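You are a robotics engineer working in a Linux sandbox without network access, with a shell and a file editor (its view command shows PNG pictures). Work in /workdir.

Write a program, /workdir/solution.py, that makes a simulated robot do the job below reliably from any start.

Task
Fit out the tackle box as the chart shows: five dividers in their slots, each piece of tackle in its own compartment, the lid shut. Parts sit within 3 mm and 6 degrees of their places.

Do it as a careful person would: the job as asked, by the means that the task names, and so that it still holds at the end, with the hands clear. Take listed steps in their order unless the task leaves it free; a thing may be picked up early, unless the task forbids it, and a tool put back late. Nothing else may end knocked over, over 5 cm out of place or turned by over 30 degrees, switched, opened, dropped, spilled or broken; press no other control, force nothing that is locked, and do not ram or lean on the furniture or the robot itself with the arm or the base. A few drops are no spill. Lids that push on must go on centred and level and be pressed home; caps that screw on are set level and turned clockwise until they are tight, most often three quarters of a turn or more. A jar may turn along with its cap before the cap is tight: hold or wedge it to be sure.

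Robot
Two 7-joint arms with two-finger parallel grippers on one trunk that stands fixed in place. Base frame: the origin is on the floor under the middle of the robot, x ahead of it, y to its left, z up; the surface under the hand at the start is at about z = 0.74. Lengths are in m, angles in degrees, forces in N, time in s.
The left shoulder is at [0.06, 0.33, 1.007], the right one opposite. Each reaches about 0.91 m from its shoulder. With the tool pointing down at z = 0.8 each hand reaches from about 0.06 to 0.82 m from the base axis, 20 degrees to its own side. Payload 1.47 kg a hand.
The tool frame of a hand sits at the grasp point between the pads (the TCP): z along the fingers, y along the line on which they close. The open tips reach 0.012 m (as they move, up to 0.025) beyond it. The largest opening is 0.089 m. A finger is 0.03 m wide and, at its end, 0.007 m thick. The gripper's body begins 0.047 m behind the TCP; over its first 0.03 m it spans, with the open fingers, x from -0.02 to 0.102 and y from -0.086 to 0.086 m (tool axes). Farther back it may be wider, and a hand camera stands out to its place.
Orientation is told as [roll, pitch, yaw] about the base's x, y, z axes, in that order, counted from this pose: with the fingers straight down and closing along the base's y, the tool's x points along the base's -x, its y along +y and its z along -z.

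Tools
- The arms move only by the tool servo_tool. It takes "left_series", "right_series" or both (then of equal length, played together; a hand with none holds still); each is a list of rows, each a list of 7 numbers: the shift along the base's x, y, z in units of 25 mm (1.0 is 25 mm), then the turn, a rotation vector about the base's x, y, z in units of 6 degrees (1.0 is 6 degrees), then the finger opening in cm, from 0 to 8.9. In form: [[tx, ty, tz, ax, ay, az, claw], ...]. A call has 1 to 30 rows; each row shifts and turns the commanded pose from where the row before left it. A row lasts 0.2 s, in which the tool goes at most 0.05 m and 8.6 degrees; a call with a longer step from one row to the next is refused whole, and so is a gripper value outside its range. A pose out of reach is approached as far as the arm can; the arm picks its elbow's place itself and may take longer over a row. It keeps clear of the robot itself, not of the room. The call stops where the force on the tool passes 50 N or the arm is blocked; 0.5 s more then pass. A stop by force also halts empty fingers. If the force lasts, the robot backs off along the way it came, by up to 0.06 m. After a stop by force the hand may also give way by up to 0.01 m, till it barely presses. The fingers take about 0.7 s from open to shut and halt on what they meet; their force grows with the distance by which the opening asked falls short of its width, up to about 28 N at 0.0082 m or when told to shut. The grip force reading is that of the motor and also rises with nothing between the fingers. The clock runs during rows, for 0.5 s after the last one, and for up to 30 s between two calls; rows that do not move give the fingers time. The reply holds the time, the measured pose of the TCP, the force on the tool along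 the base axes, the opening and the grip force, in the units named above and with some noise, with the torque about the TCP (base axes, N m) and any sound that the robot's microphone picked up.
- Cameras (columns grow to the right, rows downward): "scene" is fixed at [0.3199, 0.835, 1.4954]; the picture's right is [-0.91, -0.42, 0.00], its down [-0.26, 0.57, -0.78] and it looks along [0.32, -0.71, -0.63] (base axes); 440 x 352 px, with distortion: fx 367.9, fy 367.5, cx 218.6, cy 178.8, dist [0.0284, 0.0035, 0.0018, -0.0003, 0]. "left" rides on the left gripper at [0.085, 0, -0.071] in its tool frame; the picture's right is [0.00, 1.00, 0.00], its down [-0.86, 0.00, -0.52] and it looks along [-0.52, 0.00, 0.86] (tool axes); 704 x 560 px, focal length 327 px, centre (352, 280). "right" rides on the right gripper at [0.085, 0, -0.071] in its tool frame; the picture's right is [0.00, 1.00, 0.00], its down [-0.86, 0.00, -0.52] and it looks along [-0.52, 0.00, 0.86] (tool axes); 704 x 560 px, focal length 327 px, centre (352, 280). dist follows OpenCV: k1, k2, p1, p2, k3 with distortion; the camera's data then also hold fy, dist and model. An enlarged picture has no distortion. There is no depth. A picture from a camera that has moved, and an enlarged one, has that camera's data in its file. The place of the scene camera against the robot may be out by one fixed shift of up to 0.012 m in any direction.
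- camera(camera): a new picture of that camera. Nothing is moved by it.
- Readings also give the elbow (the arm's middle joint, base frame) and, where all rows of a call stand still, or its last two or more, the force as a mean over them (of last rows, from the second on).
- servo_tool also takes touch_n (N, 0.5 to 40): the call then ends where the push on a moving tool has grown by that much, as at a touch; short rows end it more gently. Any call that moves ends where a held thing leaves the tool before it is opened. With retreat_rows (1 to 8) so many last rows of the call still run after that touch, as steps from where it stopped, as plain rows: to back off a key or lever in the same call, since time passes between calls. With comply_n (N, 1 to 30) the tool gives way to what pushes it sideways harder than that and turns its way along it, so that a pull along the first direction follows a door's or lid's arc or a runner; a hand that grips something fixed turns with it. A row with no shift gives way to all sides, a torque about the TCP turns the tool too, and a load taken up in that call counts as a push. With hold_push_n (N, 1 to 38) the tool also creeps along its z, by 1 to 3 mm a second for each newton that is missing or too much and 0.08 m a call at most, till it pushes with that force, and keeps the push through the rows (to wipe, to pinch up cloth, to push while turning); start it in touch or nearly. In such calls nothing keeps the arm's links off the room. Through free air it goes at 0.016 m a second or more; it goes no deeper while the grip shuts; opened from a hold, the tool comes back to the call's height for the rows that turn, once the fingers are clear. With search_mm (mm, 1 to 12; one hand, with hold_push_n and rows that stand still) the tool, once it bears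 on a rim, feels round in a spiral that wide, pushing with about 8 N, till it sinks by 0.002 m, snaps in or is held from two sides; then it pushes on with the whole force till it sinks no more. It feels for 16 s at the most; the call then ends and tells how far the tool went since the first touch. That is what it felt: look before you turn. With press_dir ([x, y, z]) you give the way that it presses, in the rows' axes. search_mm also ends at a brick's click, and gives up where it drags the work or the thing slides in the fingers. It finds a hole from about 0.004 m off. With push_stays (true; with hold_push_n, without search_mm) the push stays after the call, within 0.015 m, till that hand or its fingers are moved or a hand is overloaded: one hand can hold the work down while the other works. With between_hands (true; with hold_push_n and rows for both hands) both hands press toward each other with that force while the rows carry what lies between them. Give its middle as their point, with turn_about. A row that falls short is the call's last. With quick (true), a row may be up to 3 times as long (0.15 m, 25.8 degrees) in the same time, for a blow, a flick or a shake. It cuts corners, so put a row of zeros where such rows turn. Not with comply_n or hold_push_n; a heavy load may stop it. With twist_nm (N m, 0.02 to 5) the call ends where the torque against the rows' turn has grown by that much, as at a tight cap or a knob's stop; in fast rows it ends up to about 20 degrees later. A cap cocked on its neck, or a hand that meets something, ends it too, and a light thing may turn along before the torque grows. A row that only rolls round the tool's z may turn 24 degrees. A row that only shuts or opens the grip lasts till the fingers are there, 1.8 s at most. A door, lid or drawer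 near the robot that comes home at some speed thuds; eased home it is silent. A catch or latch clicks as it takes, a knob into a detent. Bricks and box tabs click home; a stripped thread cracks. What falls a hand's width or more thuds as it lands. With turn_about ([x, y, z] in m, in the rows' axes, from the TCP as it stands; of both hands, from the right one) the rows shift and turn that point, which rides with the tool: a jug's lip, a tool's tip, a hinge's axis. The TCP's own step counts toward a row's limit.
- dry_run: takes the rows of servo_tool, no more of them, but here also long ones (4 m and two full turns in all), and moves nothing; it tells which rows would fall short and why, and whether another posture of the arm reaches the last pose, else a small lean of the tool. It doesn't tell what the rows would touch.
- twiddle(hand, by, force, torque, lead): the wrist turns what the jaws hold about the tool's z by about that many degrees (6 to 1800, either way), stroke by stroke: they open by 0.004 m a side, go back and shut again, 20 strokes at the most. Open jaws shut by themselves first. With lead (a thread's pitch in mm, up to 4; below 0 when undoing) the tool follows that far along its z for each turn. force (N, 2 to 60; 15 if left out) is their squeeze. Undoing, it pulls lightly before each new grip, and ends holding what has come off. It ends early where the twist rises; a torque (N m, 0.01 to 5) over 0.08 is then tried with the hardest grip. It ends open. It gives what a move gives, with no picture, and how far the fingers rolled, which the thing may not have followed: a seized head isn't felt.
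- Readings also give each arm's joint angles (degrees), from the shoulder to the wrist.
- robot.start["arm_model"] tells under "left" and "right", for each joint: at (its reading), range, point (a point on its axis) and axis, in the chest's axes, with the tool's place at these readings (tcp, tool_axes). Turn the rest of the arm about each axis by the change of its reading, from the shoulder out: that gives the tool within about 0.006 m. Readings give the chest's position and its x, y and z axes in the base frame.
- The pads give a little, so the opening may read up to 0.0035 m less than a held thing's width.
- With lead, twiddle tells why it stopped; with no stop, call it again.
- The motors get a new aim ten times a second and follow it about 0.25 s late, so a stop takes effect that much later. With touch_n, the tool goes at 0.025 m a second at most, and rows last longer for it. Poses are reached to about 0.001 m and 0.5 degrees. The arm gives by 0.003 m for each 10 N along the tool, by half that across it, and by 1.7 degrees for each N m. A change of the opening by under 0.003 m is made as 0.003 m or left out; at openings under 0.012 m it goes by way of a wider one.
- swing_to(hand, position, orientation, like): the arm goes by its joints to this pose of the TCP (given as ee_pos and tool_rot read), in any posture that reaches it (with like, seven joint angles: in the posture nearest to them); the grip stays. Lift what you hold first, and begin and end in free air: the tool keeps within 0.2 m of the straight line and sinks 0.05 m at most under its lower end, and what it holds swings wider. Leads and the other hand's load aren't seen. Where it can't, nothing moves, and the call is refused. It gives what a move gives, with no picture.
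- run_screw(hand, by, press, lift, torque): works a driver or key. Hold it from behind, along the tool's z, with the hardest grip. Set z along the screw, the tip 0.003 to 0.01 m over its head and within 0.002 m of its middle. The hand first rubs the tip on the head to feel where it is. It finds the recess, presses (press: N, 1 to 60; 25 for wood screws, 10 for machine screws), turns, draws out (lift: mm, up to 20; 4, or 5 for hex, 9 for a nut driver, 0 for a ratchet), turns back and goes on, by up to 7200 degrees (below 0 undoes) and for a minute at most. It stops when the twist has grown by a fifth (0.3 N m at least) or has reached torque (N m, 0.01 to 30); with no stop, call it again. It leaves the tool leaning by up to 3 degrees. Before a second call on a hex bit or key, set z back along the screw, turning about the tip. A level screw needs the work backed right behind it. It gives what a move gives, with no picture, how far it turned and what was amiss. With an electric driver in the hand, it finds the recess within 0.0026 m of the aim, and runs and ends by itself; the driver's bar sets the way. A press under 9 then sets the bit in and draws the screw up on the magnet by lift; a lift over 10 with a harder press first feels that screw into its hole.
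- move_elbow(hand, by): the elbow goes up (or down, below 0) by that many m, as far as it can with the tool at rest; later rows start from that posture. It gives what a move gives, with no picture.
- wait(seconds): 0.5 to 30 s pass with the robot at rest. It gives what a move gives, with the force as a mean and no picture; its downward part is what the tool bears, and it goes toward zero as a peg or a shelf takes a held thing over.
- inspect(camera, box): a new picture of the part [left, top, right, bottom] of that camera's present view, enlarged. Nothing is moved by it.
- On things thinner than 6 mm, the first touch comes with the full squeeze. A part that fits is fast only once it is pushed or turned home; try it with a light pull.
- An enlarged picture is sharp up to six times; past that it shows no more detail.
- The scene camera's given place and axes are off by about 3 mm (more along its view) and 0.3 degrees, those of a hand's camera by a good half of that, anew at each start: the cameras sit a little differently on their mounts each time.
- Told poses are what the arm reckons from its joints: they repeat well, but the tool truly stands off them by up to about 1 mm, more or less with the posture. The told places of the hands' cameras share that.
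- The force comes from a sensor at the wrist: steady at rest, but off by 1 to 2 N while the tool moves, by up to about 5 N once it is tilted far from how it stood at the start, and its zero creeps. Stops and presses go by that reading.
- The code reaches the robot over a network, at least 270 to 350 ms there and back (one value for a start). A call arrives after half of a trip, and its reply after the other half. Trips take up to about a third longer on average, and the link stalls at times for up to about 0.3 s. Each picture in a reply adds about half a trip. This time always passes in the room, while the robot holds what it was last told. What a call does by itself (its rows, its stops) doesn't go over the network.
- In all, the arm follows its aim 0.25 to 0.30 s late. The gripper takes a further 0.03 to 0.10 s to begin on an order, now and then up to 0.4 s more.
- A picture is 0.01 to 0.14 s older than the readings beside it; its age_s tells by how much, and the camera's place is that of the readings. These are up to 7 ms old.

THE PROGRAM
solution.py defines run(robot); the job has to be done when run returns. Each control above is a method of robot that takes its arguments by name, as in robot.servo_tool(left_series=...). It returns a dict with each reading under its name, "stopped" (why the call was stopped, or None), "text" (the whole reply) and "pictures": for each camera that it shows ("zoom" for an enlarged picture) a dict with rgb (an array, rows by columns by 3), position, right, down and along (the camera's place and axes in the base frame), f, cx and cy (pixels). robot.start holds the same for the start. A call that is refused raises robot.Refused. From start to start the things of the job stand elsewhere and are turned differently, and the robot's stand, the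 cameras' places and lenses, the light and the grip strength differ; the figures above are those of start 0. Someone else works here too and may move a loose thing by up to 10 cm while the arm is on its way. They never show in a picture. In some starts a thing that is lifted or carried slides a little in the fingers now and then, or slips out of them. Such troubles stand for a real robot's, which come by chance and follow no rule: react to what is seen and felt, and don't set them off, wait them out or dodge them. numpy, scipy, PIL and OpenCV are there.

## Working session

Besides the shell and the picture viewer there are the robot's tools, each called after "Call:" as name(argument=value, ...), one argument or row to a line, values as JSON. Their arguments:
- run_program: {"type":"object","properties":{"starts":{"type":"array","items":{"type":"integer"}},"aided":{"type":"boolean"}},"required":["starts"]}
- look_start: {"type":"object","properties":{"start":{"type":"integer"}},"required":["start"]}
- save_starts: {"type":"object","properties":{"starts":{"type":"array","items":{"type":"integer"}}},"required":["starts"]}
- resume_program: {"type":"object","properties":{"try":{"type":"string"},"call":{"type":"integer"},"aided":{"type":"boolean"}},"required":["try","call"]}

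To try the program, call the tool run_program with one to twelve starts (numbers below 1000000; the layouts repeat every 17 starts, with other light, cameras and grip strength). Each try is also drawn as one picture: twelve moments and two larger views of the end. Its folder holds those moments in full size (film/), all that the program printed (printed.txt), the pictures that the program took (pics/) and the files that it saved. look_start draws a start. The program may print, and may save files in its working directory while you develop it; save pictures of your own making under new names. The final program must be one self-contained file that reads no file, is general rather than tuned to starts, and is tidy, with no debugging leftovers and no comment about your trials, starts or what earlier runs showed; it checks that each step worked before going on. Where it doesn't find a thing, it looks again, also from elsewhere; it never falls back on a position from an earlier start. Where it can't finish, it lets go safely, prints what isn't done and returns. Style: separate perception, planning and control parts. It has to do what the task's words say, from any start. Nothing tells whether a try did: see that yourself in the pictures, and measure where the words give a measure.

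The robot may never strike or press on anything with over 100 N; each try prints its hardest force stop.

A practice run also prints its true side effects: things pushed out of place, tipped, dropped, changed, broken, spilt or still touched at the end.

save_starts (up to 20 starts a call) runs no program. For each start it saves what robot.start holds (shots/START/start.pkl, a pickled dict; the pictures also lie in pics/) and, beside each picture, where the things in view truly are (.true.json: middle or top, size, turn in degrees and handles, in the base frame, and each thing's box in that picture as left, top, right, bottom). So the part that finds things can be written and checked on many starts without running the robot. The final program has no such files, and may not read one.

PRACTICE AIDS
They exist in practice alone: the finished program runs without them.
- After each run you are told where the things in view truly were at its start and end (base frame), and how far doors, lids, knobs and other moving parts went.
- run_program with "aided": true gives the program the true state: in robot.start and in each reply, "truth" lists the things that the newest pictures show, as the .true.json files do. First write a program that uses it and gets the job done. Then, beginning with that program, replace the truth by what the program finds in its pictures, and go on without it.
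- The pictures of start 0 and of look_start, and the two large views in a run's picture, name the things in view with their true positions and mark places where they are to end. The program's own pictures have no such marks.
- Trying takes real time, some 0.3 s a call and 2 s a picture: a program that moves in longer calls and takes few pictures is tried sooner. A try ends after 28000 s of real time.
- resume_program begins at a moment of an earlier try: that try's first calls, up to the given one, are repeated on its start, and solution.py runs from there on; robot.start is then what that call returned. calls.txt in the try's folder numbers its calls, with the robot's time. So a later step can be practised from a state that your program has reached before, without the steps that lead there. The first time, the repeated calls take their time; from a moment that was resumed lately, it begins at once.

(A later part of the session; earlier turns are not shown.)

View /tmp/v2.png

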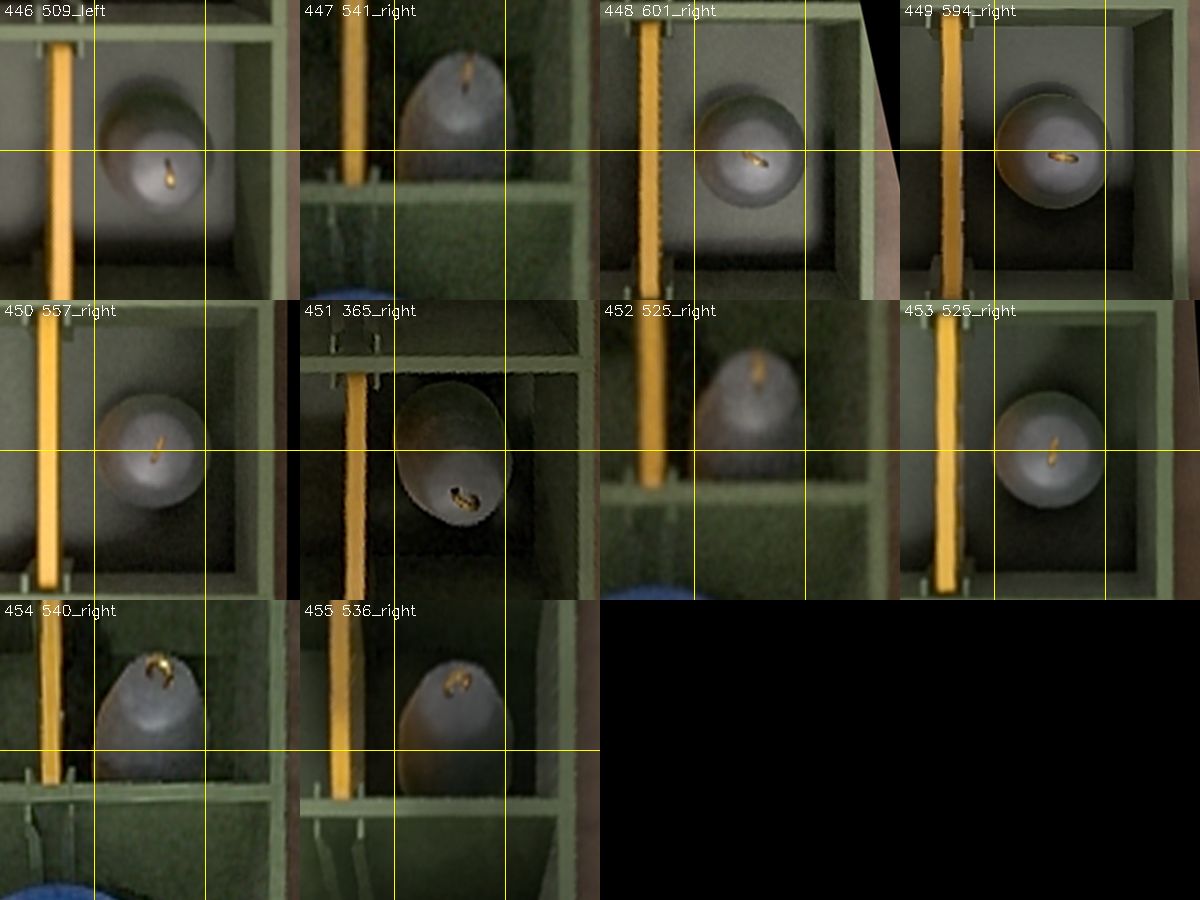

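```bash
cd /workdir; wc -l src/*; ls dev; cat dev/t_end.py; cat dev/lib.py; tail -5 runs/058_start449/calls.txt | cut -c1-200
```

```text
   126 src/a_head.py
   303 src/b_models.py
    91 src/c_view.py
   145 src/d_box.py
   463 src/e_things.py
   132 src/f_chart.py
   109 src/j_plan.py
   464 src/k_scene.py
   150 src/l_moves.py
   216 src/m_control.py
   293 src/n_scout.py
   203 src/p_handle.py
   204 src/q_job.py
  2899 total
a.png
after.txt
b.png
ba0.py
base.py
before.txt
build.sh
c.png
colstat.py
data.py
drags.py
e1.py
e2.py
e3.py
e4.py
ed.py
fh.pkl
final_a.py
final_b.py
final_c.py
glare.pkl
hooks.py
ib.pkl
ib.py
jb.py
lg.sh
lib.py
lib_old.py
m_left0.png
m_left1.png
m_right0.png
m_right1.png
m_scene0.png
m_scene1.png
meas.py
meas2.py
mkres.py
mont.py
r052.txt
r053.txt
r058.txt
reg.py
resume.py
sc.py
t1.py
t133.py
t2.py
t220.py
t220b.py
t3.py
t4.py
t5.py
t_a.py
t_alias.py
t_all.py
t_box.py
t_cf.py
t_chart.py
t_chart2.py
t_chart3.py
t_col.py
t_div.py
t_drop.py
t_end.py
t_end2.py
t_fh.py
t_fh2.py
t_fit.py
t_fl.py
t_fl2.py
t_fl3.py
t_flat.py
t_gain.py
t_glare.py
t_glare2.py
t_ib2.py
t_ib3.py
t_ib4.py
t_ib5.py
t_ib6.py
t_ib7.py
t_inbox.py
t_lab.py
t_lid.py
t_lid2.py
t_lid3.py
t_light.py
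t_off.py
t_plan.py
t_rack.py
t_roll.py
t_search.py
t_seat.py
t_seq.py
t_sh.py
t_show.py
t_sp.py
t_stray.py
t_tab.py
t_top.py
t_tub.py
t_w4.py
t_white.py
t_white2.py
t_white3.py
tile.py
tk.py
trk.py
truth.py
u1.py
u10.py
u2.py
u3.py
u4.py
u5.py
u6.py
u7.py
u8.py
u9.py
unused.py
util.py
vis.py
wb.py
white.pkl
x1.py
x2.py
x20.py
x21.py
x3.py
x30.py
x31.py
x32.py
x33.py
x34.py
x35.py
x36.py
x37.py
x38.py
x39.py
x4.py
x40.py
x41.py
x42.py
x43.py
x44.py
zd.py
ze.py
zf.py
zg.py
zh.py
zi.py
import sys,glob,json; sys.path.insert(0,'/workdir/dev')
from lib import *
CELLS={MINNOW:(2,0,3),PENCIL:(2,3,6),CRANK:(1,0,2),POPPER:(1,2,5),SINKER:(1,5,6),TUB:(0,0,1),FLOAT:(0,1,4),SPOOL:(0,4,6)}
def load(f,white=np.ones(3,np.float32)):
    d=json.load(open(f[:-4]+'.json')); d['rgb']=cv2.imread(f)[:,:,::-1]
    v=View(d,'left' if 'left' in f else 'right',Pose(),white,[]); v.name=f.split('/')[-1][:-4]; return v
def close_views(run,box,n=2,near=0.26):
    out=[]
    for f in sorted(glob.glob(f'runs/{run}/pics/*t.png'))[::-1]:
        d=json.load(open(f[:-4]+'.json'))
        if np.linalg.norm(np.array(d['position'])-box.p)>near: continue
        v=load(f); b=fit_box(v,search_box(v,box.p,0.015,box.yaw+np.arange(-4,5,2.0)))
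        if b is None: continue
        box=b; out.append((v,b))
        if len(out)==n: break
    return out
def rect(v,b,kind,z,px=5,half=(0.03,0.062)):
    c=Compartment(*CELLS[kind])
    xs=np.arange(half[0],-half[0],-0.001/px); ys=np.arange(half[1],-half[1],-0.001/px)
    P=np.stack(np.meshgrid(xs,ys,[z-RIM_Z],indexing='ij'),-1)[:,:,0]+c.middle
    uv=v.project(b.apply(P.reshape(-1,3))).reshape(len(xs),len(ys),2).astype(np.float32)
    im=cv2.remap((v.rgb[:,:,::-1]**0.8*255).astype(np.uint8),uv[...,0],uv[...,1],cv2.INTER_CUBIC)
    h,w=im.shape[:2]
    for s in(-1,1):
        x=int(w/2+s*kind.half[0]*1000*px); cv2.line(im,(x,0),(x,h),(0,255,255),1)
    cv2.line(im,(0,h//2),(w,h//2),(0,255,255),1)
    return im
if __name__=='__main__':
    kind={k.name[:2]:k for k in TACKLE}[sys.argv[1]]; rows=[]
    for l in open('dev/r052.txt'):
        s,b,*_=l.split('|')
        if s not in sys.argv[2:]: continue
        b=[float(x) for x in b.split()]; box=level_pose(b[0]/1000,b[1]/1000,RIM_Z,b[2]+90)
        row=[]
        for v,bb in close_views('052_start'+s,box,3):
            im=rect(v,bb,kind,FLOOR_Z+0.008,4); cv2.putText(im,s+' '+v.name+' %.0f'%(1000*bb.apart(box.at_height(bb.p[2]))[0]),(3,15),0,0.5,(255,255,255),1); row.append(im)
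        rows.append(np.hstack(row))
    cv2.imwrite('/tmp/v2.png',np.vstack(rows))
"""Fits out a tackle box as its chart shows: dividers, then tackle, then the lid.

The file has six parts: geometry, the models of the things, perception, planning, control, and the job itself.
Lengths are in metres and angles in degrees.
"""
import heapq
from collections import Counter
from dataclasses import dataclass, field, replace
from functools import cached_property, lru_cache, partial, reduce
from itertools import islice, product, takewhile

import cv2
import numpy as np
from scipy import ndimage
from scipy.optimize import least_squares, linear_sum_assignment
from scipy.spatial import ConvexHull
from scipy.spatial.transform import Rotation

# ======================================================================================================================
# Geometry
# ======================================================================================================================

UP = np.array([0.0, 0.0, 1.0])
FINGERS_DOWN = np.diag([-1.0, 1.0, -1.0])


def turn(vector):
    """The rotation matrix of a rotation vector."""
    return cv2.Rodrigues(np.radians(np.asarray(vector, float)))[0]


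def turn_vector(matrix):
    return Rotation.from_matrix(matrix).as_rotvec(degrees=True)


def spin(yaw):
    return turn(UP * yaw)


def unit(vector):
    return np.asarray(vector, float) / np.linalg.norm(vector)


def wrap(angle, period=360.0):
    return (angle + period / 2) % period - period / 2


def cross(a, b):
    return np.array([a[1] * b[2] - a[2] * b[1], a[2] * b[0] - a[0] * b[2], a[0] * b[1] - a[1] * b[0]])


def angle_between(a, b):
    return float(np.degrees(np.arctan2(np.linalg.norm(cross(a, b)), np.dot(a, b))))


def heading(vector):
    return float(np.degrees(np.arctan2(vector[1], vector[0])))


def swing(source, target):
    """The shortest rotation vector that takes one direction to another."""
    axis = cross(source, target)
    return axis / max(np.linalg.norm(axis), 1e-12) * angle_between(source, target)


def grid(*axes):
    return np.stack(np.meshgrid(*axes, indexing="ij"), -1).reshape(-1, len(axes))


@dataclass(frozen=True, eq=False)
class Pose:
    """A frame: its origin p and the matrix R whose columns are its axes."""
    p: np.ndarray = field(default_factory=lambda: np.zeros(3))
    R: np.ndarray = field(default_factory=lambda: np.eye(3))

    def __matmul__(self, other):
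        return Pose(self.p + self.R @ other.p, self.R @ other.R)

    def inverse(self):
        return Pose(-self.R.T @ self.p, self.R.T)

    def apply(self, points):
        return np.asarray(points, float) @ self.R.T + self.p

    def local(self, points):
        return (np.asarray(points, float) - self.p) @ self.R

    def shifted(self, vector):
        return Pose(self.p + vector, self.R)

    def turned(self, vector):
        """Turned about its own origin by a rotation vector given in the base's axes."""
        return Pose(self.p, turn(vector) @ self.R)

    def raised(self, height):
        return self.shifted(UP * height)

    def at_height(self, z):
        return self.raised(z - self.p[2])

    def turned_about(self, point, vector):
        return Pose(point + turn(vector) @ (self.p - point), turn(vector) @ self.R)

    def apart(self, other):
        """The distance and the angle between two poses."""
        return float(np.linalg.norm(self.p - other.p)), float(np.linalg.norm(turn_vector(self.R @ other.R.T)))

    @property
    def yaw(self):
        return heading(self.R[:, 0])


def level_pose(x, y, z, yaw):
    return Pose(np.array([x, y, z], float), spin(yaw))


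def tool_pose(position, yaw=0.0, pitch=0.0, roll=0.0):
    """A tool pose with the fingers down; a positive pitch swings the finger tips toward the hand camera's side."""
    return Pose(np.array(position, float), spin(yaw) @ turn([0, pitch, 0]) @ turn([roll, 0, 0]) @ FINGERS_DOWN)


def lean_and_yaw(matrix):
    """Splits a tool's orientation into a yaw of the upright tool and a lean (a rotation vector) after it."""
    lean = swing(-UP, matrix[:, 2])
    return lean, heading((turn(-lean) @ matrix @ FINGERS_DOWN)[:, 0])


# ======================================================================================================================
# Models of the things and of the hand
# ======================================================================================================================

TABLE_Z = 0.74
WORK_AREA = np.array([[0.15, -0.75], [0.92, 0.6]])

# The box's frame lies in the middle of its rim, x toward the hinge and y to the left.
BOX_HALF = np.array([0.0825, 0.116])
BOX_HEIGHT = 0.036
WALL = 0.003
LANES, SLOTS = 3, 5
LANE_PITCH = (2 * BOX_HALF[0] - WALL) / LANES
SLOT_PITCH = 2 * (BOX_HALF[1] - WALL) / (SLOTS + 1)
RIM_Z = TABLE_Z + BOX_HEIGHT
FLOOR_Z = TABLE_Z + 0.0035


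def lane_x(lane):
    """Lanes count from the front."""
    return (lane - (LANES - 1) / 2) * LANE_PITCH


def slot_y(slot):
    """Slots count from 1 at the left; 0 and SLOTS + 1 are the end walls."""
    return ((SLOTS + 1) / 2 - slot) * SLOT_PITCH


WIDE_OPEN = 0.0888
CAMERA = Pose(np.array([0.085, 0.0, -0.071]), turn([0, -31.1, 0]) @ spin(90))


def tip_reach(gap):
    """How far the finger tips stand out beyond the TCP; they swing on links."""
    return float(np.sqrt(0.055 ** 2 - (gap / 2 - 0.009) ** 2)) - 0.0299


@dataclass(frozen=True, eq=False)
class Block:
    """A cuboid: the pose of its middle and its half sizes."""
    pose: Pose
    half: np.ndarray

    @staticmethod
    def spanning(low, high, frame=Pose()):
        low, high = np.array(low, float), np.array(high, float)
        return Block(frame @ Pose((low + high) / 2), np.abs(high - low) / 2)

    def moved(self, frame):
        return Block(frame @ self.pose, self.half)

    def distance(self, points):
        """How far one point, or each of a list of points, lies outside the block; below 0 inside it."""
        excess = np.ascontiguousarray((np.abs(self.pose.local(points)) - self.half).T)
        return np.sqrt((np.maximum(excess, 0) ** 2).sum(0)) + np.minimum(excess.max(0), 0)

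    def entry(self, origin, rays):
        """After how many of its lengths each ray from the origin enters the block; infinite where it misses."""
        start, along = self.pose.local(origin), rays @ self.pose.R + 1e-12
        first, second = (-self.half - start) / along, (self.half - start) / along
        near, far = np.minimum(first, second).max(-1), np.maximum(first, second).min(-1)
        return np.where((near <= far) & (near > 0), near, np.inf)

    def grown(self, margin):
        return Block(self.pose, self.half + margin)

    def corners(self):
        return self.pose.apply(grid([-1, 1], [-1, 1], [-1, 1]) * self.half)

    def surface(self, spacing):
        points = grid(*(np.linspace(-1, 1, int(np.ceil(2 * half / spacing)) + 1) for half in self.half))
        return self.pose.apply(points[np.abs(points).max(1) > 0.999] * self.half)


PAD_HALF = 0.015


def finger_blocks(gap):
    """The fingers in the tool frame: a plate with a narrower bar on its back, which tapers toward the tip."""
    tip, pad = tip_reach(gap), gap / 2
    layers = ((PAD_HALF, 0, 0.0075, 0), (0.009, 0.0075, 0.01, 0.0015), (0.009, 0.01, 0.0137, 0.006))
    return [Block.spanning((-width, side * (pad + inner), tip - low), (width, side * (pad + outer), tip - 0.044))
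            for side in (-1, 1) for width, inner, outer, low in layers]


def body_blocks(gap):
    """The rest of the hand in the tool frame: links, housing, wrist and camera."""
    tip, pad, elbow = tip_reach(gap), gap / 2, 0.054 + 0.37 * gap
    blocks = [Block.spanning((-0.027, -0.054, -0.045), (0.027, 0.054, -0.080)),
              Block.spanning((-0.057, -0.050, -0.080), (0.045, 0.050, -0.150)),
              Block.spanning((-0.050, -0.050, -0.150), (0.050, 0.050, -0.290)),
              Block.spanning((0.045, -0.016, -0.064), (0.104, 0.016, -0.125))]
    for side in (-1, 1):
        blocks += [Block.spanning((-0.015, side * pad, tip - 0.039), (0.015, side * (pad + 0.018), tip - 0.070)),
                   Block.spanning((-0.009, side * pad, tip - 0.049), (0.009, side * (pad + 0.028), tip - 0.070)),
                   Block.spanning((-0.008, side * pad, tip - 0.057), (0.008, side * (pad + 0.038), tip - 0.080)),
                   Block.spanning((-0.008, side * 0.04, tip - 0.066), (0.008, side * elbow, tip - 0.095))]
    return blocks


def hand_blocks(tool, gap):
    return [block.moved(tool) for block in finger_blocks(gap) + body_blocks(gap)]


def floor_block(box):
    return Block.spanning((*-BOX_HALF, -BOX_HEIGHT), (*BOX_HALF, FLOOR_Z - RIM_Z), box)


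def wall_blocks(box):
    x, y = BOX_HALF
    spans = [((middle - WALL / 2, -y, -BOX_HEIGHT), (middle + WALL / 2, y, 0))
             for middle in lane_x(np.arange(LANES + 1) - 0.5)]
    spans += [((-x, side * y, -BOX_HEIGHT), (x, side * (y - WALL), 0)) for side in (-1, 1)]
    return [Block.spanning(low, high, box) for low, high in spans]


def rib_blocks(box):
    """The pairs of ribs that form the slots."""
    return [Block(box @ Pose(np.array([x, y, -BOX_HEIGHT / 2 - 0.001])), np.array([0.0045, 0.004, BOX_HEIGHT / 2]))
            for x, y in grid(lane_x(np.arange(LANES + 1) - 0.5), slot_y(np.arange(1, SLOTS + 1)))]


LID_OPEN = 125.0
HINGE = np.array([0.084, 0.0, 0.001])
LID_LENGTH, TAB_END = 0.167, 0.180


def lid_frame(box, angle):
    """The lid's frame: the origin on the hinge, the lid along -x."""
    return box @ Pose(HINGE, turn([0, angle, 0]))


def lid_blocks(box, angle=LID_OPEN):
    frame = lid_frame(box, angle)
    return [Block.spanning((0, -BOX_HALF[1], -0.001), (-LID_LENGTH, BOX_HALF[1], 0.003), frame),
            Block.spanning((-LID_LENGTH, -0.02, -0.001), (-TAB_END, 0.02, 0.004), frame)]


def spindle(profile, flatness=1.0):
    """Points on a body along x, from its half widths in mm at places along it."""
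    angles = np.linspace(0, 2 * np.pi, 16, endpoint=False)
    return np.array([(x, width * np.cos(angle), flatness * width * np.sin(angle))
                     for x, width in profile.items() for angle in angles]) / 1000


def drum(profile):
    """Points on a body round z, from its radii in mm at heights along it."""
    angles = np.linspace(0, 2 * np.pi, 32, endpoint=False)
    return np.array([(radius * np.cos(angle), radius * np.sin(angle), z)
                     for z, radius in profile.items() for angle in angles]) / 1000


def slab(*size):
    return grid([-1, 1], [-1, 1], [-1, 1]) * size / 2000


def lure(profile):
    return spindle(profile, 8 / max(profile.values()))


@dataclass(frozen=True)
class Hold:
    """A place for the pads on a thing, with a cost for choosing it.

    The finger tips reach past the thing's middle by the bite. Lengthwise the pads are centred on the place or, with a
    side of -1 or 1, begin there and lie wholly on that side of it.
    """
    bite: float
    place: float = 0.0
    side: int = 0
    cost: float = 0.0


def lure_holds(tails, waist):
    """Fingers fit into a lane only round a lure's thin tail; its waist serves for moving it on the table."""
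    return (*(Hold(0.006, place, -1, cost) for place, cost in zip(tails, (0, 1, 8))), Hold(0.0055, waist, 0, 3))


@dataclass(frozen=True, eq=False)
class Kind:
    """A kind of thing: its convex parts, and the ranges of hue, saturation and value of its own colour.

    A long thing has x toward its head or its white stem, a round one z along its axis, a plate y through its faces.
< truncated lines 514-2782 >
...sured or hand.load.kind is not DIVIDER):
                return release
        raise Setback(f"the {hand.load.kind.name} couldn't be lined up with its place")

    def put_in_box(self, hand, rests_in, release):
        """Lowers the load into its place in the box and lets go; where it catches, tries a little to either side."""
        for aside in (0, 0, 0.001, -0.001):
            release, load = self.line_up(hand, rests_in, release), hand.load
            way = (tilted_entry(release.tool, load, self.scene.box) if load.kind is DIVIDER
                   else straight_entry(release, load))
            hand.move(*(pose.shifted(aside * self.scene.box.R[:, 0]) for pose in way), step=0.005, touch_n=6)
            hand.check_load()
            short = hand.pose.p[2] - release.tool.p[2]
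            if short < 0.003 or (load.kind is not DIVIDER and release.drop + short < GENTLE_DROP):
                self.let_go(hand, load.opening, release.drop + short)
                return
            hand.move(hand.pose.at_height(hover_pose(release.tool, load, 0.014).p[2]), step=0.01)
        raise Setback(f"the {hand.load.kind.name} didn't go in")

    def put_on_table(self, hand, rests):
        release = self.best_release(hand, rests)
        self.mover.travel(hand, release.tool.raised(0.025))
        hand.move(release.tool.raised(-0.001 * (release.drop == 0)), step=0.005, touch_n=4)
        hand.check_load()
        self.let_go(hand, hand.load.width + 0.012, release.drop)

    def put_down_here(self, hand):
        """Lowers the load straight down until it touches, and lets go."""
        tool = hand.pose
        hand.move(tool.raised(TABLE_Z - hand.load.points(tool)[:, 2].min()), step=0.005, touch_n=4)
        self.let_go(hand, hand.load.opening, 0.0)

    def let_go(self, hand, opening, drop):
        """Opens the fingers and lifts them clear; the load is expected to come to rest that much lower."""
        kind = hand.load.kind
        self.scene.things.append(Sighting(kind, (hand.pose @ hand.load.pose).raised(-drop)))
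        hand.load = None
        if kind in SNUG and drop > 0.008:  # Once it has dropped, the fingers have room to come away from the walls.
            hand.grip(max(opening, 0.0248))
            hand.grip(0.0212)
        else:
            hand.grip(opening)
        hand.move(hand.pose.raised(0.01), hand.pose.raised(0.055), step=0.012)

    def drag(self, hand, thing, goals):
        """Presses the shut fingers on a thing and draws it to one of the goals; tells whether there was a way."""
        for goal, way in islice(plan_drags(hand.reach, thing, goals, self.scene.obstacles(thing)), 30):
            if any(is_alike(way[0], tool) for tool in self.failed):
                continue
            self.failed.append(way[0])
            self.mover.make_room(hand, way[0])
            if hand.can_reach(hand.reach.within(way[0].raised(0.1)), way[0], way[-1]):
                break
        else:
            return False
        self.mover.travel(hand, way[0].raised(0.06), 0.05)
        thing.views = ()
        if not sight_in_place([hand.look()], thing, self.scene.screens(thing)):
            raise Setback(f"the {thing.kind.name} has moved")
        hand.grip(0.0)
        touched = hand.move(way[0].raised(0.03), touch_n=12) or hand.move(way[0].raised(-0.006), step=0.005, touch_n=4)
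        height = hand.pose.p[2] - way[0].p[2]
        below_rim = RIM_Z - 0.004 - crest_of(thing)[2] if self.scene.is_over_box(thing.pose.p) else 0.0
        if touched and height < max(0.007, below_rim):
            hand.move(*(pose.raised(height) for pose in way[1:]), step=0.003, hold_push_n=4)
            thing.pose = goal
        thing.match = 0.0
        hand.move(hand.pose.raised(0.01), hand.pose.raised(0.055), step=0.012)
        return True

    def draw_box_near(self):
        """Draws the box toward the robot if it stands too far off."""
        box = self.scene.box
        hand = min(self.rig.hands, key=lambda hand: np.linalg.norm(box.p - hand.reach.shoulder))
        way = plan_box_draw(hand.reach, box)
        if not way:
            return
        self.mover.travel(hand, way[0].raised(0.08), WIDE_OPEN)
        seen = self.scout.check_box(hand)[1]
        if seen is not None and seen.apart(box)[0] < 0.008:
            hand.grip(0.0)
            if not (hand.move(way[0].raised(0.02), touch_n=12) or hand.move(way[0], step=0.005, touch_n=4)):
                hand.move(way[1], step=0.005, touch_n=15)
                self.scene.move_box(box.shifted(hand.pose.p - way[0].p + 0.016 * box.R[:, 0]))
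            hand.move(hand.pose.shifted(0.004 * box.R[:, 0]), hand.pose.raised(0.08), step=0.012)
            hand.grip(WIDE_OPEN)
            self.scout.check_box(hand)
        raise Setback("the box stood too far off")

    def shut_lid(self):
        """Takes the lid's tab between the open fingers, leads it over and eases it down."""
        scene = self.scene
        options = [(cost, hand, way) for hand in self.rig.hands
                   for cost, way in plan_lid_ways(hand.reach, scene.box, scene.lid)]
        for _, hand, way in sorted(options, key=lambda option: option[0])[:24]:
            entry = way[0][0] @ Pose(np.array([0, 0, -0.05]))
            if not any(is_alike(entry, tool) for tool in self.failed) and hand.can_reach(
                    hand.reach.within(entry.raised(0.03)), *(pose for pose, _ in way[::4]), way[-1][0]):
                break
        else:
            self.failed.clear()
            raise Setback("the lid is out of reach")
        self.failed.append(entry)
        self.mover.travel(hand, entry, way[0][1])
        if not hand.can_reach(*(pose for pose, _ in way[::4]), way[-1][0]):
            self.mover.park(hand, afresh=True)
            self.mover.travel(hand, entry, way[0][1])
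        before = scene.box
        self.scout.watch(hand)
        if scene.box.apart(before)[0] > 0.008:
            raise Setback("the box has moved")
        poses, gaps = [scene.box @ before.inverse() @ pose for pose, _ in way], [gap for _, gap in way]
        stopped = hand.move(poses[0], step=0.006, touch_n=4) or hand.play(poses[1:], gaps[1:], touch_n=10)
        if stopped:
            hand.grip(hand.gap + 0.01)
        hand.move(hand.pose @ Pose(np.array([0, 0, -0.05])), step=0.01)


# ======================================================================================================================
# The job
# ======================================================================================================================

FACE_ON, ASLANT = (90, 75, 60), (60, 72, 50, 85)


class Job:
    """The steps of the task in their order, each tried again after a setback."""

    def __init__(self, robot):
        self.rig = Rig(robot)
        self.scene = Scene()
        self.mover = Mover(self.rig, self.scene)
        self.scout = Scout(self.mover)
        self.handler = Handler(self.scout)
        self.tried = Counter()

    def attempt(self, step, *arguments):
        """What a step gives, or None after a setback."""
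        try:
            return step(*arguments)
        except (Setback, ValueError, cv2.error) as setback:
            print(f"Setback: {setback}.")
            self.tried["search"] += isinstance(setback, Lost)
            return None

    def persist(self, step, *arguments, tries=14):
        """Repeats a step until it tells that its aim is met."""
        self.handler.failed.clear()
        self.tried.clear()
        for _ in range(tries):
            if self.attempt(step, *arguments):
                return True
            self.free_hands()
            if self.tried["search"]:
                break
        return False

    def free_hands(self):
        """Sets down whatever the hands still hold, and notes where a lost thing should be looked for."""
        for hand in self.rig.hands:
            if hand.load is not None and hand.holds(hand.load.width):
                rests = table_rests(self.scene, hand.load.kind, hand.pose @ hand.load.pose)
                self.attempt(self.handler.put_on_table, hand, rests)
            if hand.load is not None and hand.holds(hand.load.width):
                self.attempt(self.handler.put_down_here, hand)
            if hand.load is not None:
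                self.scene.things.append(Sighting(hand.load.kind, (hand.pose @ hand.load.pose).at_height(BOARD_Z)))
                hand.load = None

    def get_ready(self):
        self.scout.balance_colours()
        self.scout.find_box()
        self.scout.calibrate(self.rig.left)
        self.scout.read_chart()
        self.scout.survey(self.rig.left, [DIVIDER])
        self.scout.calibrate(self.rig.right)
        self.scout.survey(self.rig.right, TACKLE)
        return True

    def place(self, thing, rests_in):
        """Brings a thing to one of its rests in the box and gives the hand that did it; None if there's no way."""
        bearings = FACE_ON if thing.kind is DIVIDER else ASLANT
        self.handler.draw_box_near()
        plan = self.handler.choose(thing, rests_in(self.scene.box), bearings)
        if plan is None:
            return None
        hand, grasp, release = plan
        self.handler.pick(hand, thing, grasp)
        self.tried["entry"] += 1
        self.handler.bring_to_box(hand, release, bearings)
        self.handler.put_in_box(hand, rests_in, release)
        return hand

    def set_out(self, thing):
        """Moves a thing to where it lies better for the hands; tells whether there was a way."""
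        plans = (self.handler.choose(thing, table_rests(self.scene, thing.kind, thing.pose, thing, righting))
                 for righting in (True, False))
        plan = next(filter(None, plans), None)
        if plan is None:
            return False
        hand, grasp, release = plan
        self.tried["set out"] += 1
        self.handler.pick(hand, thing, grasp)
        self.handler.put_on_table(hand, [release.rest])
        return True

    def draw_free(self, thing):
        """Draws a thing that can't be gripped where it lies a little way into the open."""
        for hand in self.scout.hands_for(thing.pose.p):
            if self.handler.drag(hand, thing, list(open_places(hand.reach, thing, self.scene))):
                return
        self.handler.failed.clear()
        thing.views = ()
        raise Setback(f"no way to take the {thing.kind.name} was found")

    def tidy(self, thing, cell):
        """Improves how a thing lies in its compartment; tells whether anything was done.

        A thing is taken up and put in anew if it is turned wrongly, if drawing didn't bring it near enough, or if it is
        the float, which only rolls when it is drawn.
        """
        kind, box = thing.kind, self.scene.box
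        self.tried["tidying"] += 1
        turn_number = self.tried["tidying"]
        if turn_number > 5 or kind is SINKER:
            return False
        neat = neat_pose(thing, box, cell)
        shift, angle = neat.apart(thing.pose)
        untidy = shift > (0.0018 if turn_number < 3 and kind is not FLOAT else 0.0022) or angle > 4
        anew = not faces_right(thing, box, cell) or (untidy if kind is FLOAT else turn_number == 3 and shift > 0.0033)
        if anew and self.place(thing, lambda now: compartment_rests(now, cell, kind)):
            return True
        return untidy and any(self.handler.drag(hand, thing, [(0.0, neat)]) for hand in self.scout.hands_for(neat.p))

    def fit_divider(self, slot):
        """Takes a divider one step toward a slot; tells whether one sits there."""
        scene = self.scene
        if self.tried.pop("entry", 0):
            self.scout.check_slot(slot)
        if slot in scene.seated:
            return True
        thing = self.scout.find(DIVIDER)
        if scene.is_over_box(thing.pose.p):
            self.scout.check_slot(slot, thing.views)
            if slot in scene.seated:
                return True
        hand = self.place(thing, lambda box: slot_rests(box, *slot))
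        if hand:
            hand.grip(WIDE_OPEN)
            self.scout.check_slot(slot, self.scout.watch(hand, divider_seat(scene.box, *slot).p, 3.0))
            del self.tried["entry"]
        elif not self.set_out(thing):
            self.draw_free(thing)
        return slot in scene.seated

    def pack(self, kind, if_easy):
        """Takes a piece of tackle one step toward its compartment; if_easy leaves it where that needs a detour."""
        scene, cell = self.scene, self.scene.chart.compartments[kind]
        thing = self.scout.find(kind)
        if scene.is_packed(kind):
            tidied = self.tidy(thing, cell)
            thing.views = ()
            return not tidied
        if self.place(thing, lambda box: compartment_rests(box, cell, kind)):
            return False
        if if_easy and not scene.is_over_box(thing.pose.p):
            return True
        if not (self.tried["set out"] < 4 and self.set_out(thing)
                or self.place(thing, lambda box: compartment_rests(box, cell, kind, rough=True))):
            self.draw_free(thing)
        return False

    def review(self):
        self.scout.review_box()
        return True

    def shut(self):
        self.scout.look_at_lid()
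        if self.scene.lid > 2:
            self.handler.draw_box_near()
            self.handler.shut_lid()
            self.scout.look_at_lid()
        return self.scene.lid <= 2

    def do(self):
        scene = self.scene
        if not self.persist(self.get_ready, tries=3):
            return
        for _ in range(2):
            for slot in sorted(scene.chart.slots, key=lambda slot: -slot[1]):
                self.persist(self.fit_divider, slot)
            for if_easy, kind in product((True, False), TACKLE):
                if not scene.is_packed(kind):
                    self.persist(self.pack, kind, if_easy)
            self.persist(self.review, tries=2)
            if not self.missing():
                self.persist(self.shut, tries=5)
                return

    def missing(self):
        """What isn't in its place in the box."""
        scene = self.scene
        if scene.chart is None:
            return ["the dividers", "the tackle"]
        return ([f"the divider in lane {lane + 1}, slot {slot}" for lane, slot in scene.chart.slots
                 if (lane, slot) not in scene.seated]
                + [f"the {kind.name}" for kind in TACKLE if not scene.is_packed(kind)])

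    def finish(self):
        self.free_hands()
        for hand in self.rig.hands:
            self.attempt(self.mover.park, hand)
        undone = self.missing() + (["the lid"] if self.scene.lid > 2 else [])
        print(f"Not done: {'; '.join(undone)}." if undone else "The tackle box is fitted out and shut.")


def run(robot):
    job = Job(robot)
    try:
        job.do()
    finally:
        job.finish()
580 1048.1 s camera
581 1056.5 s servo_tool
582 1059.8 s servo_tool
583 1066.6 s servo_tool
584 1069.8 s servo_tool
```

```bash
cd /workdir; grep -n "^class \|^def \|    def " solution.py | cut -c1-150
```

```text
27:def turn(vector):
32:def turn_vector(matrix):
36:def spin(yaw):
40:def unit(vector):
44:def wrap(angle, period=360.0):
48:def cross(a, b):
52:def angle_between(a, b):
56:def heading(vector):
60:def swing(source, target):
66:def grid(*axes):
71:class Pose:
76:    def __matmul__(self, other):
79:    def inverse(self):
82:    def apply(self, points):
85:    def local(self, points):
88:    def shifted(self, vector):
91:    def turned(self, vector):
95:    def raised(self, height):
98:    def at_height(self, z):
101:    def turned_about(self, point, vector):
104:    def apart(self, other):
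109:    def yaw(self):
113:def level_pose(x, y, z, yaw):
117:def tool_pose(position, yaw=0.0, pitch=0.0, roll=0.0):
122:def lean_and_yaw(matrix):
146:def lane_x(lane):
151:def slot_y(slot):
160:def tip_reach(gap):
166:class Block:
172:    def spanning(low, high, frame=Pose()):
176:    def moved(self, frame):
179:    def distance(self, points):
184:    def entry(self, origin, rays):
191:    def grown(self, margin):
194:    def corners(self):
197:    def surface(self, spacing):
205:def finger_blocks(gap):
213:def body_blocks(gap):
228:def hand_blocks(tool, gap):
232:def floor_block(box):
236:def wall_blocks(box):
244:def rib_blocks(box):
255:def lid_frame(box, angle):
260:def lid_blocks(box, angle=LID_OPEN):
266:def spindle(profile, flatness=1.0):
273:def drum(profile):
280:def slab(*size):
284:def lure(profile):
289:class Hold:
301:def lure_holds(tails, waist):
307:class Kind:
330:    def points(self):
334:    def half(self):
338:    def faces(self):
342:    def skin(self):
351:    def rough_skin(self):
354:    def resting(self, pose, z):
405:def board_blocks(board):
413:def rack_places(rack):
419:def rack_blocks(rack):
427:def divider_seat(box, lane, slot):
438:def white_point(picture):
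450:class View:
456:    def __init__(self, picture, side, mount_error, white, hands):
468:    def tint(self):
473:    def project(self, points):
477:    def rays(self, pixels):
481:    def on_level(self, pixels, z):
485:    def sample(self, image, points, outside=0.0):
491:    def hidden(self, pixels, depth, blocks=()):
499:    def pixel(self, point):
502:    def faces(self, point, radius):
507:    def depth(self, point):
510:    def colour(self, hue, sat=(0, 1), val=(0, 1)):
518:    def own_colour(self, kind):
524:def rim_stations():
536:def box_green(view):
540:def rim_brightness(view):
545:def search_box(view, middle, reach, yaws, cell=0.0015):
567:def measure_rim(view, box, reach):
583:def rim_misfit(view, box, good, pixels):
588:def outline_agrees(view, box):
605:def fit_box(view, guess):
609:    def pose(v):
625:def find_box(view):
638:def follow_box(view, last):
644:def rims_agree(views, box):
648:def calibrate_mount(views, boxes):
652:    def unpack(v):
655:    def misfit(v):
670:class Sighting:
677:    def adopt(self, other):
680:    def distance(self, points):
685:def outlines(view, kind, pose):
691:def outline_distance(view, kind, pose, pixels):
701:def drawn(view, kind, pose, margin=0.0):
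712:def disc(pixels):
716:def silhouette(view, kind, pose, reach):
738:def border(view, kind, pose, reach, blocks):
748:def is_shown(view, kind, pose, pixels, blocks):
754:def overlap(view, kind, pose, blocks):
773:def match(views, kind, pose, blocks=()):
778:def fit_thing(views, kind, guess, slack, blocks=(), reaches=(0.012, 0.004), axes=None):
785:    def pose(v):
788:    def misfit(v):
805:def slack_of(kind, views):
812:def postures(kind, middle, yaw):
823:def colour_patches(view, kind, blocks=()):
840:def label_votes(views, tub):
854:def eye_votes(views, kind, pose):
865:def right_way_round(views, thing):
874:def search_thing(views, kind, blocks=()):
894:def sight_again(views, thing, others, blocks):
915:def flattened(kind, pose):
923:def settle(views, thing, levels, blocks):
943:def settle_spool(views, spool, rests, blocks):
950:def fit_lying(views, kind, pose, blocks):
955:def edge_scores(view, kind, pose, others, blocks):
968:def eyelet_scores(view, kind, pose, others, blocks):
977:def sharpened(views, thing, blocks):
993:def stand_tub(views, tub, blocks):
997:    def least_share(pose):
1007:def sight_in_place(views, thing, blocks):
1016:def sight_held(views, kind, expected, axes, blocks):
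1030:def is_gone(views, thing, blocks):
1037:def is_part_of(thing, other):
1043:def distinct(things):
1049:def sight_racked(views, rack, place, blocks):
1061:def is_seated(views, seat, blocks):
1076:def lid_angle(views, box):
1091:def plan_of(views, colour, z, blocks=()):
1100:def bare_table(views):
1106:def find_board(views, kind, known, blocks):
1123:def follow_board(views, kind, pose, blocks):
1136:class Compartment:
1144:    def ends(self):
1149:    def middle(self):
1153:    def half(self):
1158:class Chart:
1165:def drawing_corners(view):
1176:def sharpen_corners(corners, contour):
1187:def read_drawing(view, corners):
1192:    def shown(mask, middle, half):
1197:    def solid(mask):
1200:    def has_divider(lane, slot):
1205:    def leftward(kind, ink, cell):
1239:def chart_block(view, corners):
1248:def read_chart(view):
1267:class Reach:
1276:    def of(readings, side):
1284:    def spare(self, tool):
1289:    def middle_yaw(self, tool):
1293:    def within(self, tool, spare=0.02):
1299:    def strain(self, tool):
1307:    def sweep(self, start, yaw, goals, step, turn_step=8.0):
1324:def lean_cost(rise):
1330:def hand_points(fifths_of_mm):
1336:def finger_points(tool, gap):
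1340:def body_points(tool, gap):
1344:def distances(points, obstacles, enough):
1353:def clearance(points, obstacles, enough=0.03):
1357:def is_clear(points, obstacles, margin):
1361:def hand_clearance(tool, gap, obstacles, enough=0.03):
1365:def nearby(obstacles, point, radius):
1372:class Scene:
1384:    def move_box(self, box):
1392:    def move_rack(self, rack):
1398:    def things_of(self, kind):
1401:    def is_over_box(self, point, margin=0.0):
1404:    def is_on_box_floor(self, thing):
1408:    def is_racked(self, thing):
1412:    def is_seated(self, thing):
1416:    def is_packed(self, kind):
1420:    def levels(self, thing):
1422:        def over(board, kind, margin):
1435:    def spool_rests(self, point):
1449:    def room(self, points):
1455:    def boards(self):
1458:    def screens(self, thing=None):
1472:    def obstacles(self, apart_from=None):
1477:def lies_in(thing, box, cell):
1483:def faces_right(thing, box, cell):
1490:def neat_pose(thing, box, cell):
1498:def plan_route(reach, start, yaw, goal, gap, obstacles, load):
1500:    def room(pose):
1504:    def routes():
1526:def camera_pose(position, target, above=8.0):
1533:def close_view(reach, point, yaw, obstacles):
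1547:def watch_posts(box, sign, bearings):
1555:class Load:
1562:    def opening(self):
1566:    def slid(self, pose, width):
1570:    def points(self, tool):
1575:class Grasp:
1582:    def way_in(self):
1587:class Rest:
1596:class Release:
1612:def most_downward(closing):
1616:def closing_lines(thing):
1632:    def rolled(line):
1640:def tips_at(pose, axes, hold):
1653:def grasp_at(kind, pose, tips, hold, obstacles):
1664:    def has_room(tool, play):
1684:def release_at(reach, load, rest, obstacles, give=0.0):
1695:    def fits(tool):
1716:def in_order(options, work_out, patience=25):
1728:def plan_releases(reach, load, rests, obstacles):
1735:def approaches(reach, thing):
1747:def plan_grasps(reach, thing, obstacles):
1754:def plan_transfers(reach, thing, rests, obstacles):
1763:    def grasp_for(approach):
1766:    def work_out(approach, rest):
1774:def compartment_rests(box, cell, kind, rough=False):
1791:def slot_rests(box, lane, slot):
1796:def table_turns(scene, kind, start, righting):
1816:def table_rests(scene, kind, start, apart_from=None, righting=False):
1835:def is_alike(tool, other):
1840:def hover_pose(tool, load, height):
1846:def straight_entry(release, load):
1853:def tilted_entry(seated, load, box):
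1862:    def pose(inward, height, tilt):
1870:def slide_between(start, end, count=5):
1876:def crest_of(thing):
1883:def open_places(reach, thing, scene):
1914:def plan_drags(reach, thing, goals, obstacles):
1930:    def work_out(tool, goal):
1941:def plan_box_draw(reach, box):
1950:def fork_pose(box, angle, lean, side_lean, yaw, gap, offset):
1967:def plan_lid_ways(reach, box, angle):
1993:class Setback(Exception):
1997:class Lost(Setback):
2001:class Rig:
2004:    def __init__(self, robot):
2009:    def call(self, control, **arguments):
2019:class Hand:
2022:    def __init__(self, rig, side):
2032:    def reading(self, name):
2036:    def other(self):
2040:    def pose(self):
2045:    def gap(self):
2049:    def blocks(self):
2053:    def wound_yaw(self):
2058:    def picture(self):
2061:    def look(self, at=None, zoom=1.0):
2074:    def rows(self, poses, gaps):
2078:    def play(self, poses, gaps, **options):
2091:    def move(self, *goals, gap=None, step=0.04, **options):
2095:    def grip(self, gap):
2098:    def can_reach(self, *goals):
2103:    def holds(self, width):
2107:    def check_load(self):
2112:class Mover:
2115:    def __init__(self, rig, scene):
2118:    def route(self, hand, goal, gap):
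2122:    def travel(self, hand, goal, gap=None):
2139:    def travel_to_any(self, hand, goals, gap):
2152:    def is_in_the_way(other, hand, goal):
2157:    def make_room(self, hand, goal):
2162:    def home(hand):
2165:    def is_parked(self, hand):
2168:    def park(self, hand, afresh=False):
2179:    def unwind(self, hand):
2184:    def is_posted(self, hand, bearings):
2187:    def post(self, hand, bearings):
2192:    def stand_by(self, hand, goal, bearings):
2201:class Scout:
2204:    def __init__(self, mover):
2208:    def views_from(self, hand, poses):
2217:    def close_views(self, hand, where, apart_from=None):
2229:    def hands_for(self, point):
2236:    def balance_colours(self):
2241:    def find_box(self):
2252:    def calibrate(self, hand):
2269:    def chart_views(self, hand, side):
2281:    def read_chart(self):
2288:    def check_box(self, hand):
2296:    def watch(self, hand, point=None, zoom=1.0):
2316:    def views_of_box(self, place):
2330:    def check_slot(self, slot, views=None):
2340:    def review_box(self):
2352:    def look_at_lid(self):
2363:    def survey(self, hand, kinds, wide=False):
2381:    def note_things(self, views, kind):
2394:    def find(self, kind):
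2412:    def inspect(self, thing):
2424:    def sight_closely(self, hand, thing):
2444:    def follow_boards(self, views):
2449:    def come_to_rest(self, views, seen, screens):
2465:    def confirm(self, hand, thing):
2484:    def in_hand(self, hand):
2494:class Handler:
2497:    def __init__(self, scout):
2501:    def choose(self, thing, rests, bearings=()):
2508:        def plans(hand):
2527:    def pick(self, hand, thing, grasp):
2552:    def best_release(self, hand, rests, like=None):
2560:    def bring_to_box(self, hand, release, bearings):
2569:    def line_up(self, hand, rests_in, release):
2583:    def put_in_box(self, hand, rests_in, release):
2598:    def put_on_table(self, hand, rests):
2605:    def put_down_here(self, hand):
2611:    def let_go(self, hand, opening, drop):
2623:    def drag(self, hand, thing, goals):
2649:    def draw_box_near(self):
2668:    def shut_lid(self):
2704:class Job:
2707:    def __init__(self, robot):
2715:    def attempt(self, step, *arguments):
2724:    def persist(self, step, *arguments, tries=14):
2736:    def free_hands(self):
2748:    def get_ready(self):
2758:    def place(self, thing, rests_in):
2772:    def set_out(self, thing):
2785:    def draw_free(self, thing):
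2794:    def tidy(self, thing, cell):
2812:    def fit_divider(self, slot):
2833:    def pack(self, kind, if_easy):
2850:    def review(self):
2854:    def shut(self):
2862:    def do(self):
2877:    def missing(self):
2886:    def finish(self):
2894:def run(robot):
```

```bash
cd /workdir; sed -n '2288,2492p' solution.py; sed -n '1477,1496p' solution.py
```

```text
    def check_box(self, hand):
        """Takes the box's pose from a view of this hand, as it stands; gives the view and that pose, if it shows."""
        view = hand.look()
        box = follow_box(view, self.scene.box)
        if box is not None:
            self.scene.move_box(box)
        return view, box

    def watch(self, hand, point=None, zoom=1.0):
        """Views of the box, or of a point over it, from a hand and from its partner, in terms of the first one's arm.

        The arms reckon their places slightly differently; the box, which both cameras see, ties them together.
        """
        far_view, far_box = self.check_box(hand.other)
        view, box = self.check_box(hand)
        if box is None and far_box is None:
            raise Setback("the box is out of sight")
        if box is not None and far_box is not None and box.apart(far_box)[0] < 0.008:
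            offset = box @ far_box.inverse()
            self.offset = offset if hand is self.rig.left else offset.inverse()
        offset = self.offset if hand is self.rig.left else self.offset.inverse()
        if box is None:
            self.scene.move_box(offset @ far_box)
        if point is not None:
            far_view = hand.other.look(point, zoom)
        far_view.camera = offset @ far_view.camera
        return [far_view, view]

    def views_of_box(self, place):
        """Two close views of a place, given in the box's frame, taken while the box stood still."""
        scene = self.scene
        for hand in self.hands_for(scene.box.apply(place)):
            views, box = [], scene.box
            try:
                for view in islice(self.close_views(hand, lambda: scene.box.apply(place)), 4):
                    views, box = [*(views if scene.box.apart(box)[0] < 0.005 else []), view], scene.box
                    if len(views) == 2:
                        return views
            except Setback:
                continue
        raise Setback("the box couldn't be looked into")

    def check_slot(self, slot, views=None):
        """Notes whether a divider sits in a slot, from the views if they show it, else from close ones."""
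        scene = self.scene
        scene.seated.discard(slot)
        if (views and is_seated(views, divider_seat(scene.box, *slot), scene.screens())
                or is_seated(self.views_of_box([lane_x(slot[0]), slot_y(slot[1]), 0.0]),
                             divider_seat(scene.box, *slot), scene.screens())):
            scene.seated.add(slot)
            scene.things = [thing for thing in scene.things if not scene.is_seated(thing)]

    def review_box(self):
        """Goes over all that should be in the box, and looks closer at whatever isn't plainly there."""
        scene = self.scene
        views, box = self.views_of_box([0, 0, 0.02]), scene.box
        doubted = [thing for thing in scene.things if scene.is_over_box(thing.pose.p)
                   and not sight_in_place(views, thing, scene.screens(thing))]
        for slot in scene.chart.slots:
            self.check_slot(slot, views if scene.box.apart(box)[0] < 0.004 else None)
        for thing in doubted:
            if thing in scene.things:
                self.inspect(thing)

    def look_at_lid(self):
        for hand in self.rig.hands:
            self.mover.post(hand, (60, 72, 50, 85, 90, 75))
        views = [self.check_box(hand)[0] for hand in self.rig.hands]
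        angle = lid_angle(views, self.scene.box)
        if angle is None:
            raise Setback("the lid's tab isn't in sight")
        self.scene.lid = angle

    # ---- Loose things

    def survey(self, hand, kinds, wide=False):
        """Looks over the hand's side of the table for things of these kinds, and for the boards."""
        scene, turn_out = self.scene, 25 * hand.sign
        places = [(0.36, 0.14, 0), (0.36, 0.40, 0), (0.6, 0.40, 0), (0.58, 0.2, 0), (0.62, 0.28, -15)]
        if wide:
            places = [(0.3, 0.02, 0), (0.5, 0.0, 0), (0.6, 0.12, -20), (0.45, 0.28, 0), (0.66, 0.42, -15),
                      (0.45, 0.55, 0), (0.28, 0.3, 10)]
            turn_out = 60 * hand.sign
        views = list(self.views_from(hand, (tool_pose([x, y * hand.sign, 1.0], turn_out * (1 - abs(pitch) / 20), pitch)
                                            for x, y, pitch in places)))
        if not views:
            raise Setback(f"the {hand.side} hand couldn't look over the table")
        scene.board = find_board(views, BOARD, scene.board, scene.screens())
        scene.move_rack(find_board(views, RACK, scene.rack, scene.screens()))
        scene.bare[hand.side] = bare_table(views)
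        for kind in kinds:
            self.note_things(views, kind)

    def note_things(self, views, kind):
        """Brings the loose things of a kind up to date with the views."""
        scene = self.scene
        found = [replace(thing, views=()) for thing in search_thing(views, kind, scene.screens())]
        if kind is DIVIDER and scene.rack:
            racked = [sight_racked(views, scene.rack, place, scene.screens()) for place in rack_places(scene.rack)]
            found = [replace(thing, views=thing.views[-1:]) for thing in racked] + found
        found = [thing for thing in found if thing.match > 0.55 and not scene.is_seated(thing)
                 and not any(is_part_of(thing, other) for other in scene.things)]
        known = [thing for thing in scene.things_of(kind) if not is_gone(views, thing, scene.screens())]
        count = DIVIDER_COUNT - len(scene.seated) if kind is DIVIDER else 1
        scene.things = [thing for thing in scene.things if thing.kind is not kind] + distinct(found + known)[:count]

    def find(self, kind):
        """A close sighting of the next thing of a kind, looked for over ever more of the table and in the box."""
        scene = self.scene
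        hands = self.rig.hands if kind is DIVIDER else self.rig.hands[::-1]
        if scene.stale:
            self.survey(hands[0], [kind] if kind is DIVIDER else [one for one in TACKLE if not scene.is_packed(one)])
            scene.stale = False
        searches = [partial(self.survey, hand, [kind], wide) for wide in (False, True) for hand in hands]
        searches.insert(1, lambda: self.note_things(self.views_of_box([0, 0, 0.02]), kind))
        while searches or scene.things_of(kind):
            thing = min(scene.things_of(kind), key=lambda one: (one.match > 0, one.pose.apart(scene.box)[0]),
                        default=None)
            if thing is None:
                searches.pop(0)()
            elif thing.views or self.inspect(thing):
                return thing
        raise Lost(f"the {kind.name} wasn't found")

    def inspect(self, thing):
        """Sights a thing closely from two sides, and tells whether it did; else forgets the thing."""
        for hand in self.hands_for(thing.pose.p):
            try:
                if self.sight_closely(hand, thing):
                    return True
                break
            except Setback:
                continue
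        self.scene.things.remove(thing)
        return False

    def sight_closely(self, hand, thing):
        scene, views, box = self.scene, [], self.scene.box
        for view in islice(self.close_views(hand, lambda: thing.pose.p, thing), 4):
            views, box = [*(views[-1:] if scene.box.apart(box)[0] < 0.005 else []), view], scene.box
            seen = sight_again(views, thing, scene.things, scene.screens(thing))
            if seen is None and len(views) > 1:
                views = views[-1:]
                seen = sight_again(views, thing, scene.things, scene.screens(thing))
            if seen is None:
                continue
            if scene.is_over_box(seen.pose.p) and seen.kind not in (DIVIDER, SINKER):
                view.enlarged = hand.look(seen.pose.p, min(0.135 / (seen.kind.half.max() + 0.015), 4.0))
            shift = seen.pose.apart(thing.pose)[0]
            scene.stale |= thing.match > 0 and shift > 0.025
            if len(views) > 1 and shift < 0.04:
                thing.adopt(self.come_to_rest(views, seen, scene.screens(thing)))
                return True
            thing.pose = seen.pose
        return False

    def follow_boards(self, views):
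        scene = self.scene
        scene.board = follow_board(views, BOARD, scene.board, scene.screens())
        scene.move_rack(follow_board(views, RACK, scene.rack, scene.screens()))

    def come_to_rest(self, views, seen, screens):
        """A sighting, refined by what the thing stands in or lies on."""
        scene = self.scene
        self.follow_boards(views)
        for place in rack_places(scene.rack) if seen.kind is DIVIDER and scene.rack else ():
            if place.apart(seen.pose)[0] < 0.018:
                racked = sight_racked(views, scene.rack, place, scene.screens())
                if racked.match > seen.match - 0.12:
                    return racked
        standing = seen.kind is TUB and scene.is_over_box(seen.pose.p) and stand_tub(views, seen, screens)
        if standing:
            return standing
        lying = (seen.kind is SPOOL and settle_spool(views, seen, scene.spool_rests(seen.pose.p), screens)
                 or settle(views, seen, scene.levels(seen), screens))
        return sharpened(views, lying, screens) if scene.is_on_box_floor(lying) else lying

    def confirm(self, hand, thing):
        """Refines a sighting by a view from where the hand stands; tells whether the thing is still just there."""
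        scene, expected = self.scene, thing.pose
        view = self.check_box(hand)[0] if scene.is_over_box(expected.p) else hand.look()
        if scene.is_racked(thing):
            self.follow_boards([view])
            shows = sight_racked([view], scene.rack, thing.pose, scene.screens()).match > 0.45
        else:
            shows = sight_in_place([view], thing, scene.screens(thing))
            if shows:
                boxed, screens = scene.is_on_box_floor(thing), scene.screens(thing)
                unmoved = shows.pose.apart(expected)[0] < (0.005 if boxed else 0.0035)
                views = [*(earlier for earlier in thing.views[-2:] if unmoved and earlier.side == hand.side), view]
                lying = fit_lying(views, thing.kind, thing.pose, screens)
                thing.adopt(sharpened(views, lying, screens) if boxed else lying)
        if not shows:
            thing.views = ()
        return bool(shows) and thing.pose.apart(expected)[0] < 0.012

    def in_hand(self, hand):
        """Measures the box, and how the load sits between the fingers; tells whether the load showed clearly."""
        load, tool = hand.load, hand.pose
        views = self.watch(hand, (tool @ load.pose).p, 3.0 if load.kind is DIVIDER else 2.0)
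        seen = sight_held(views, load.kind, tool @ load.pose, tool.R, self.scene.screens())
        held = tool.inverse() @ seen.pose
        hand.load = Load(load.kind, held, hand.gap) if load.kind is DIVIDER else load.slid(held, hand.gap)
        return seen.match > 0.5

def lies_in(thing, box, cell):
    """Whether a thing lies down in a compartment."""
    points = box.local(thing.pose.apply(thing.kind.points)) - cell.middle
    return (np.abs(points[:, :2]) < cell.half + 0.005).all() and points[:, 2].max() < -0.001


def faces_right(thing, box, cell):
    """Whether a thing is turned roughly as the chart shows it."""
    if thing.kind.form == "long":
        return abs(wrap(thing.pose.yaw - box.yaw - 90 * cell.head)) < 45
    return thing.kind is not TUB or thing.pose.R[2, 2] > 0.7


def neat_pose(thing, box, cell):
    """The thing's pose, slid to the middle of a compartment and turned along its lane."""
    pose = thing.pose.shifted((box.apply(cell.middle) - thing.pose.apply([*thing.kind.centre, 0])) * [1, 1, 0])
    return pose.turned(UP * wrap(box.yaw + 90 - pose.yaw, 180)) if thing.kind.form == "long" else pose


# ---- Ways and viewpoints ---------------------------------------------------------------------------------------------
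```

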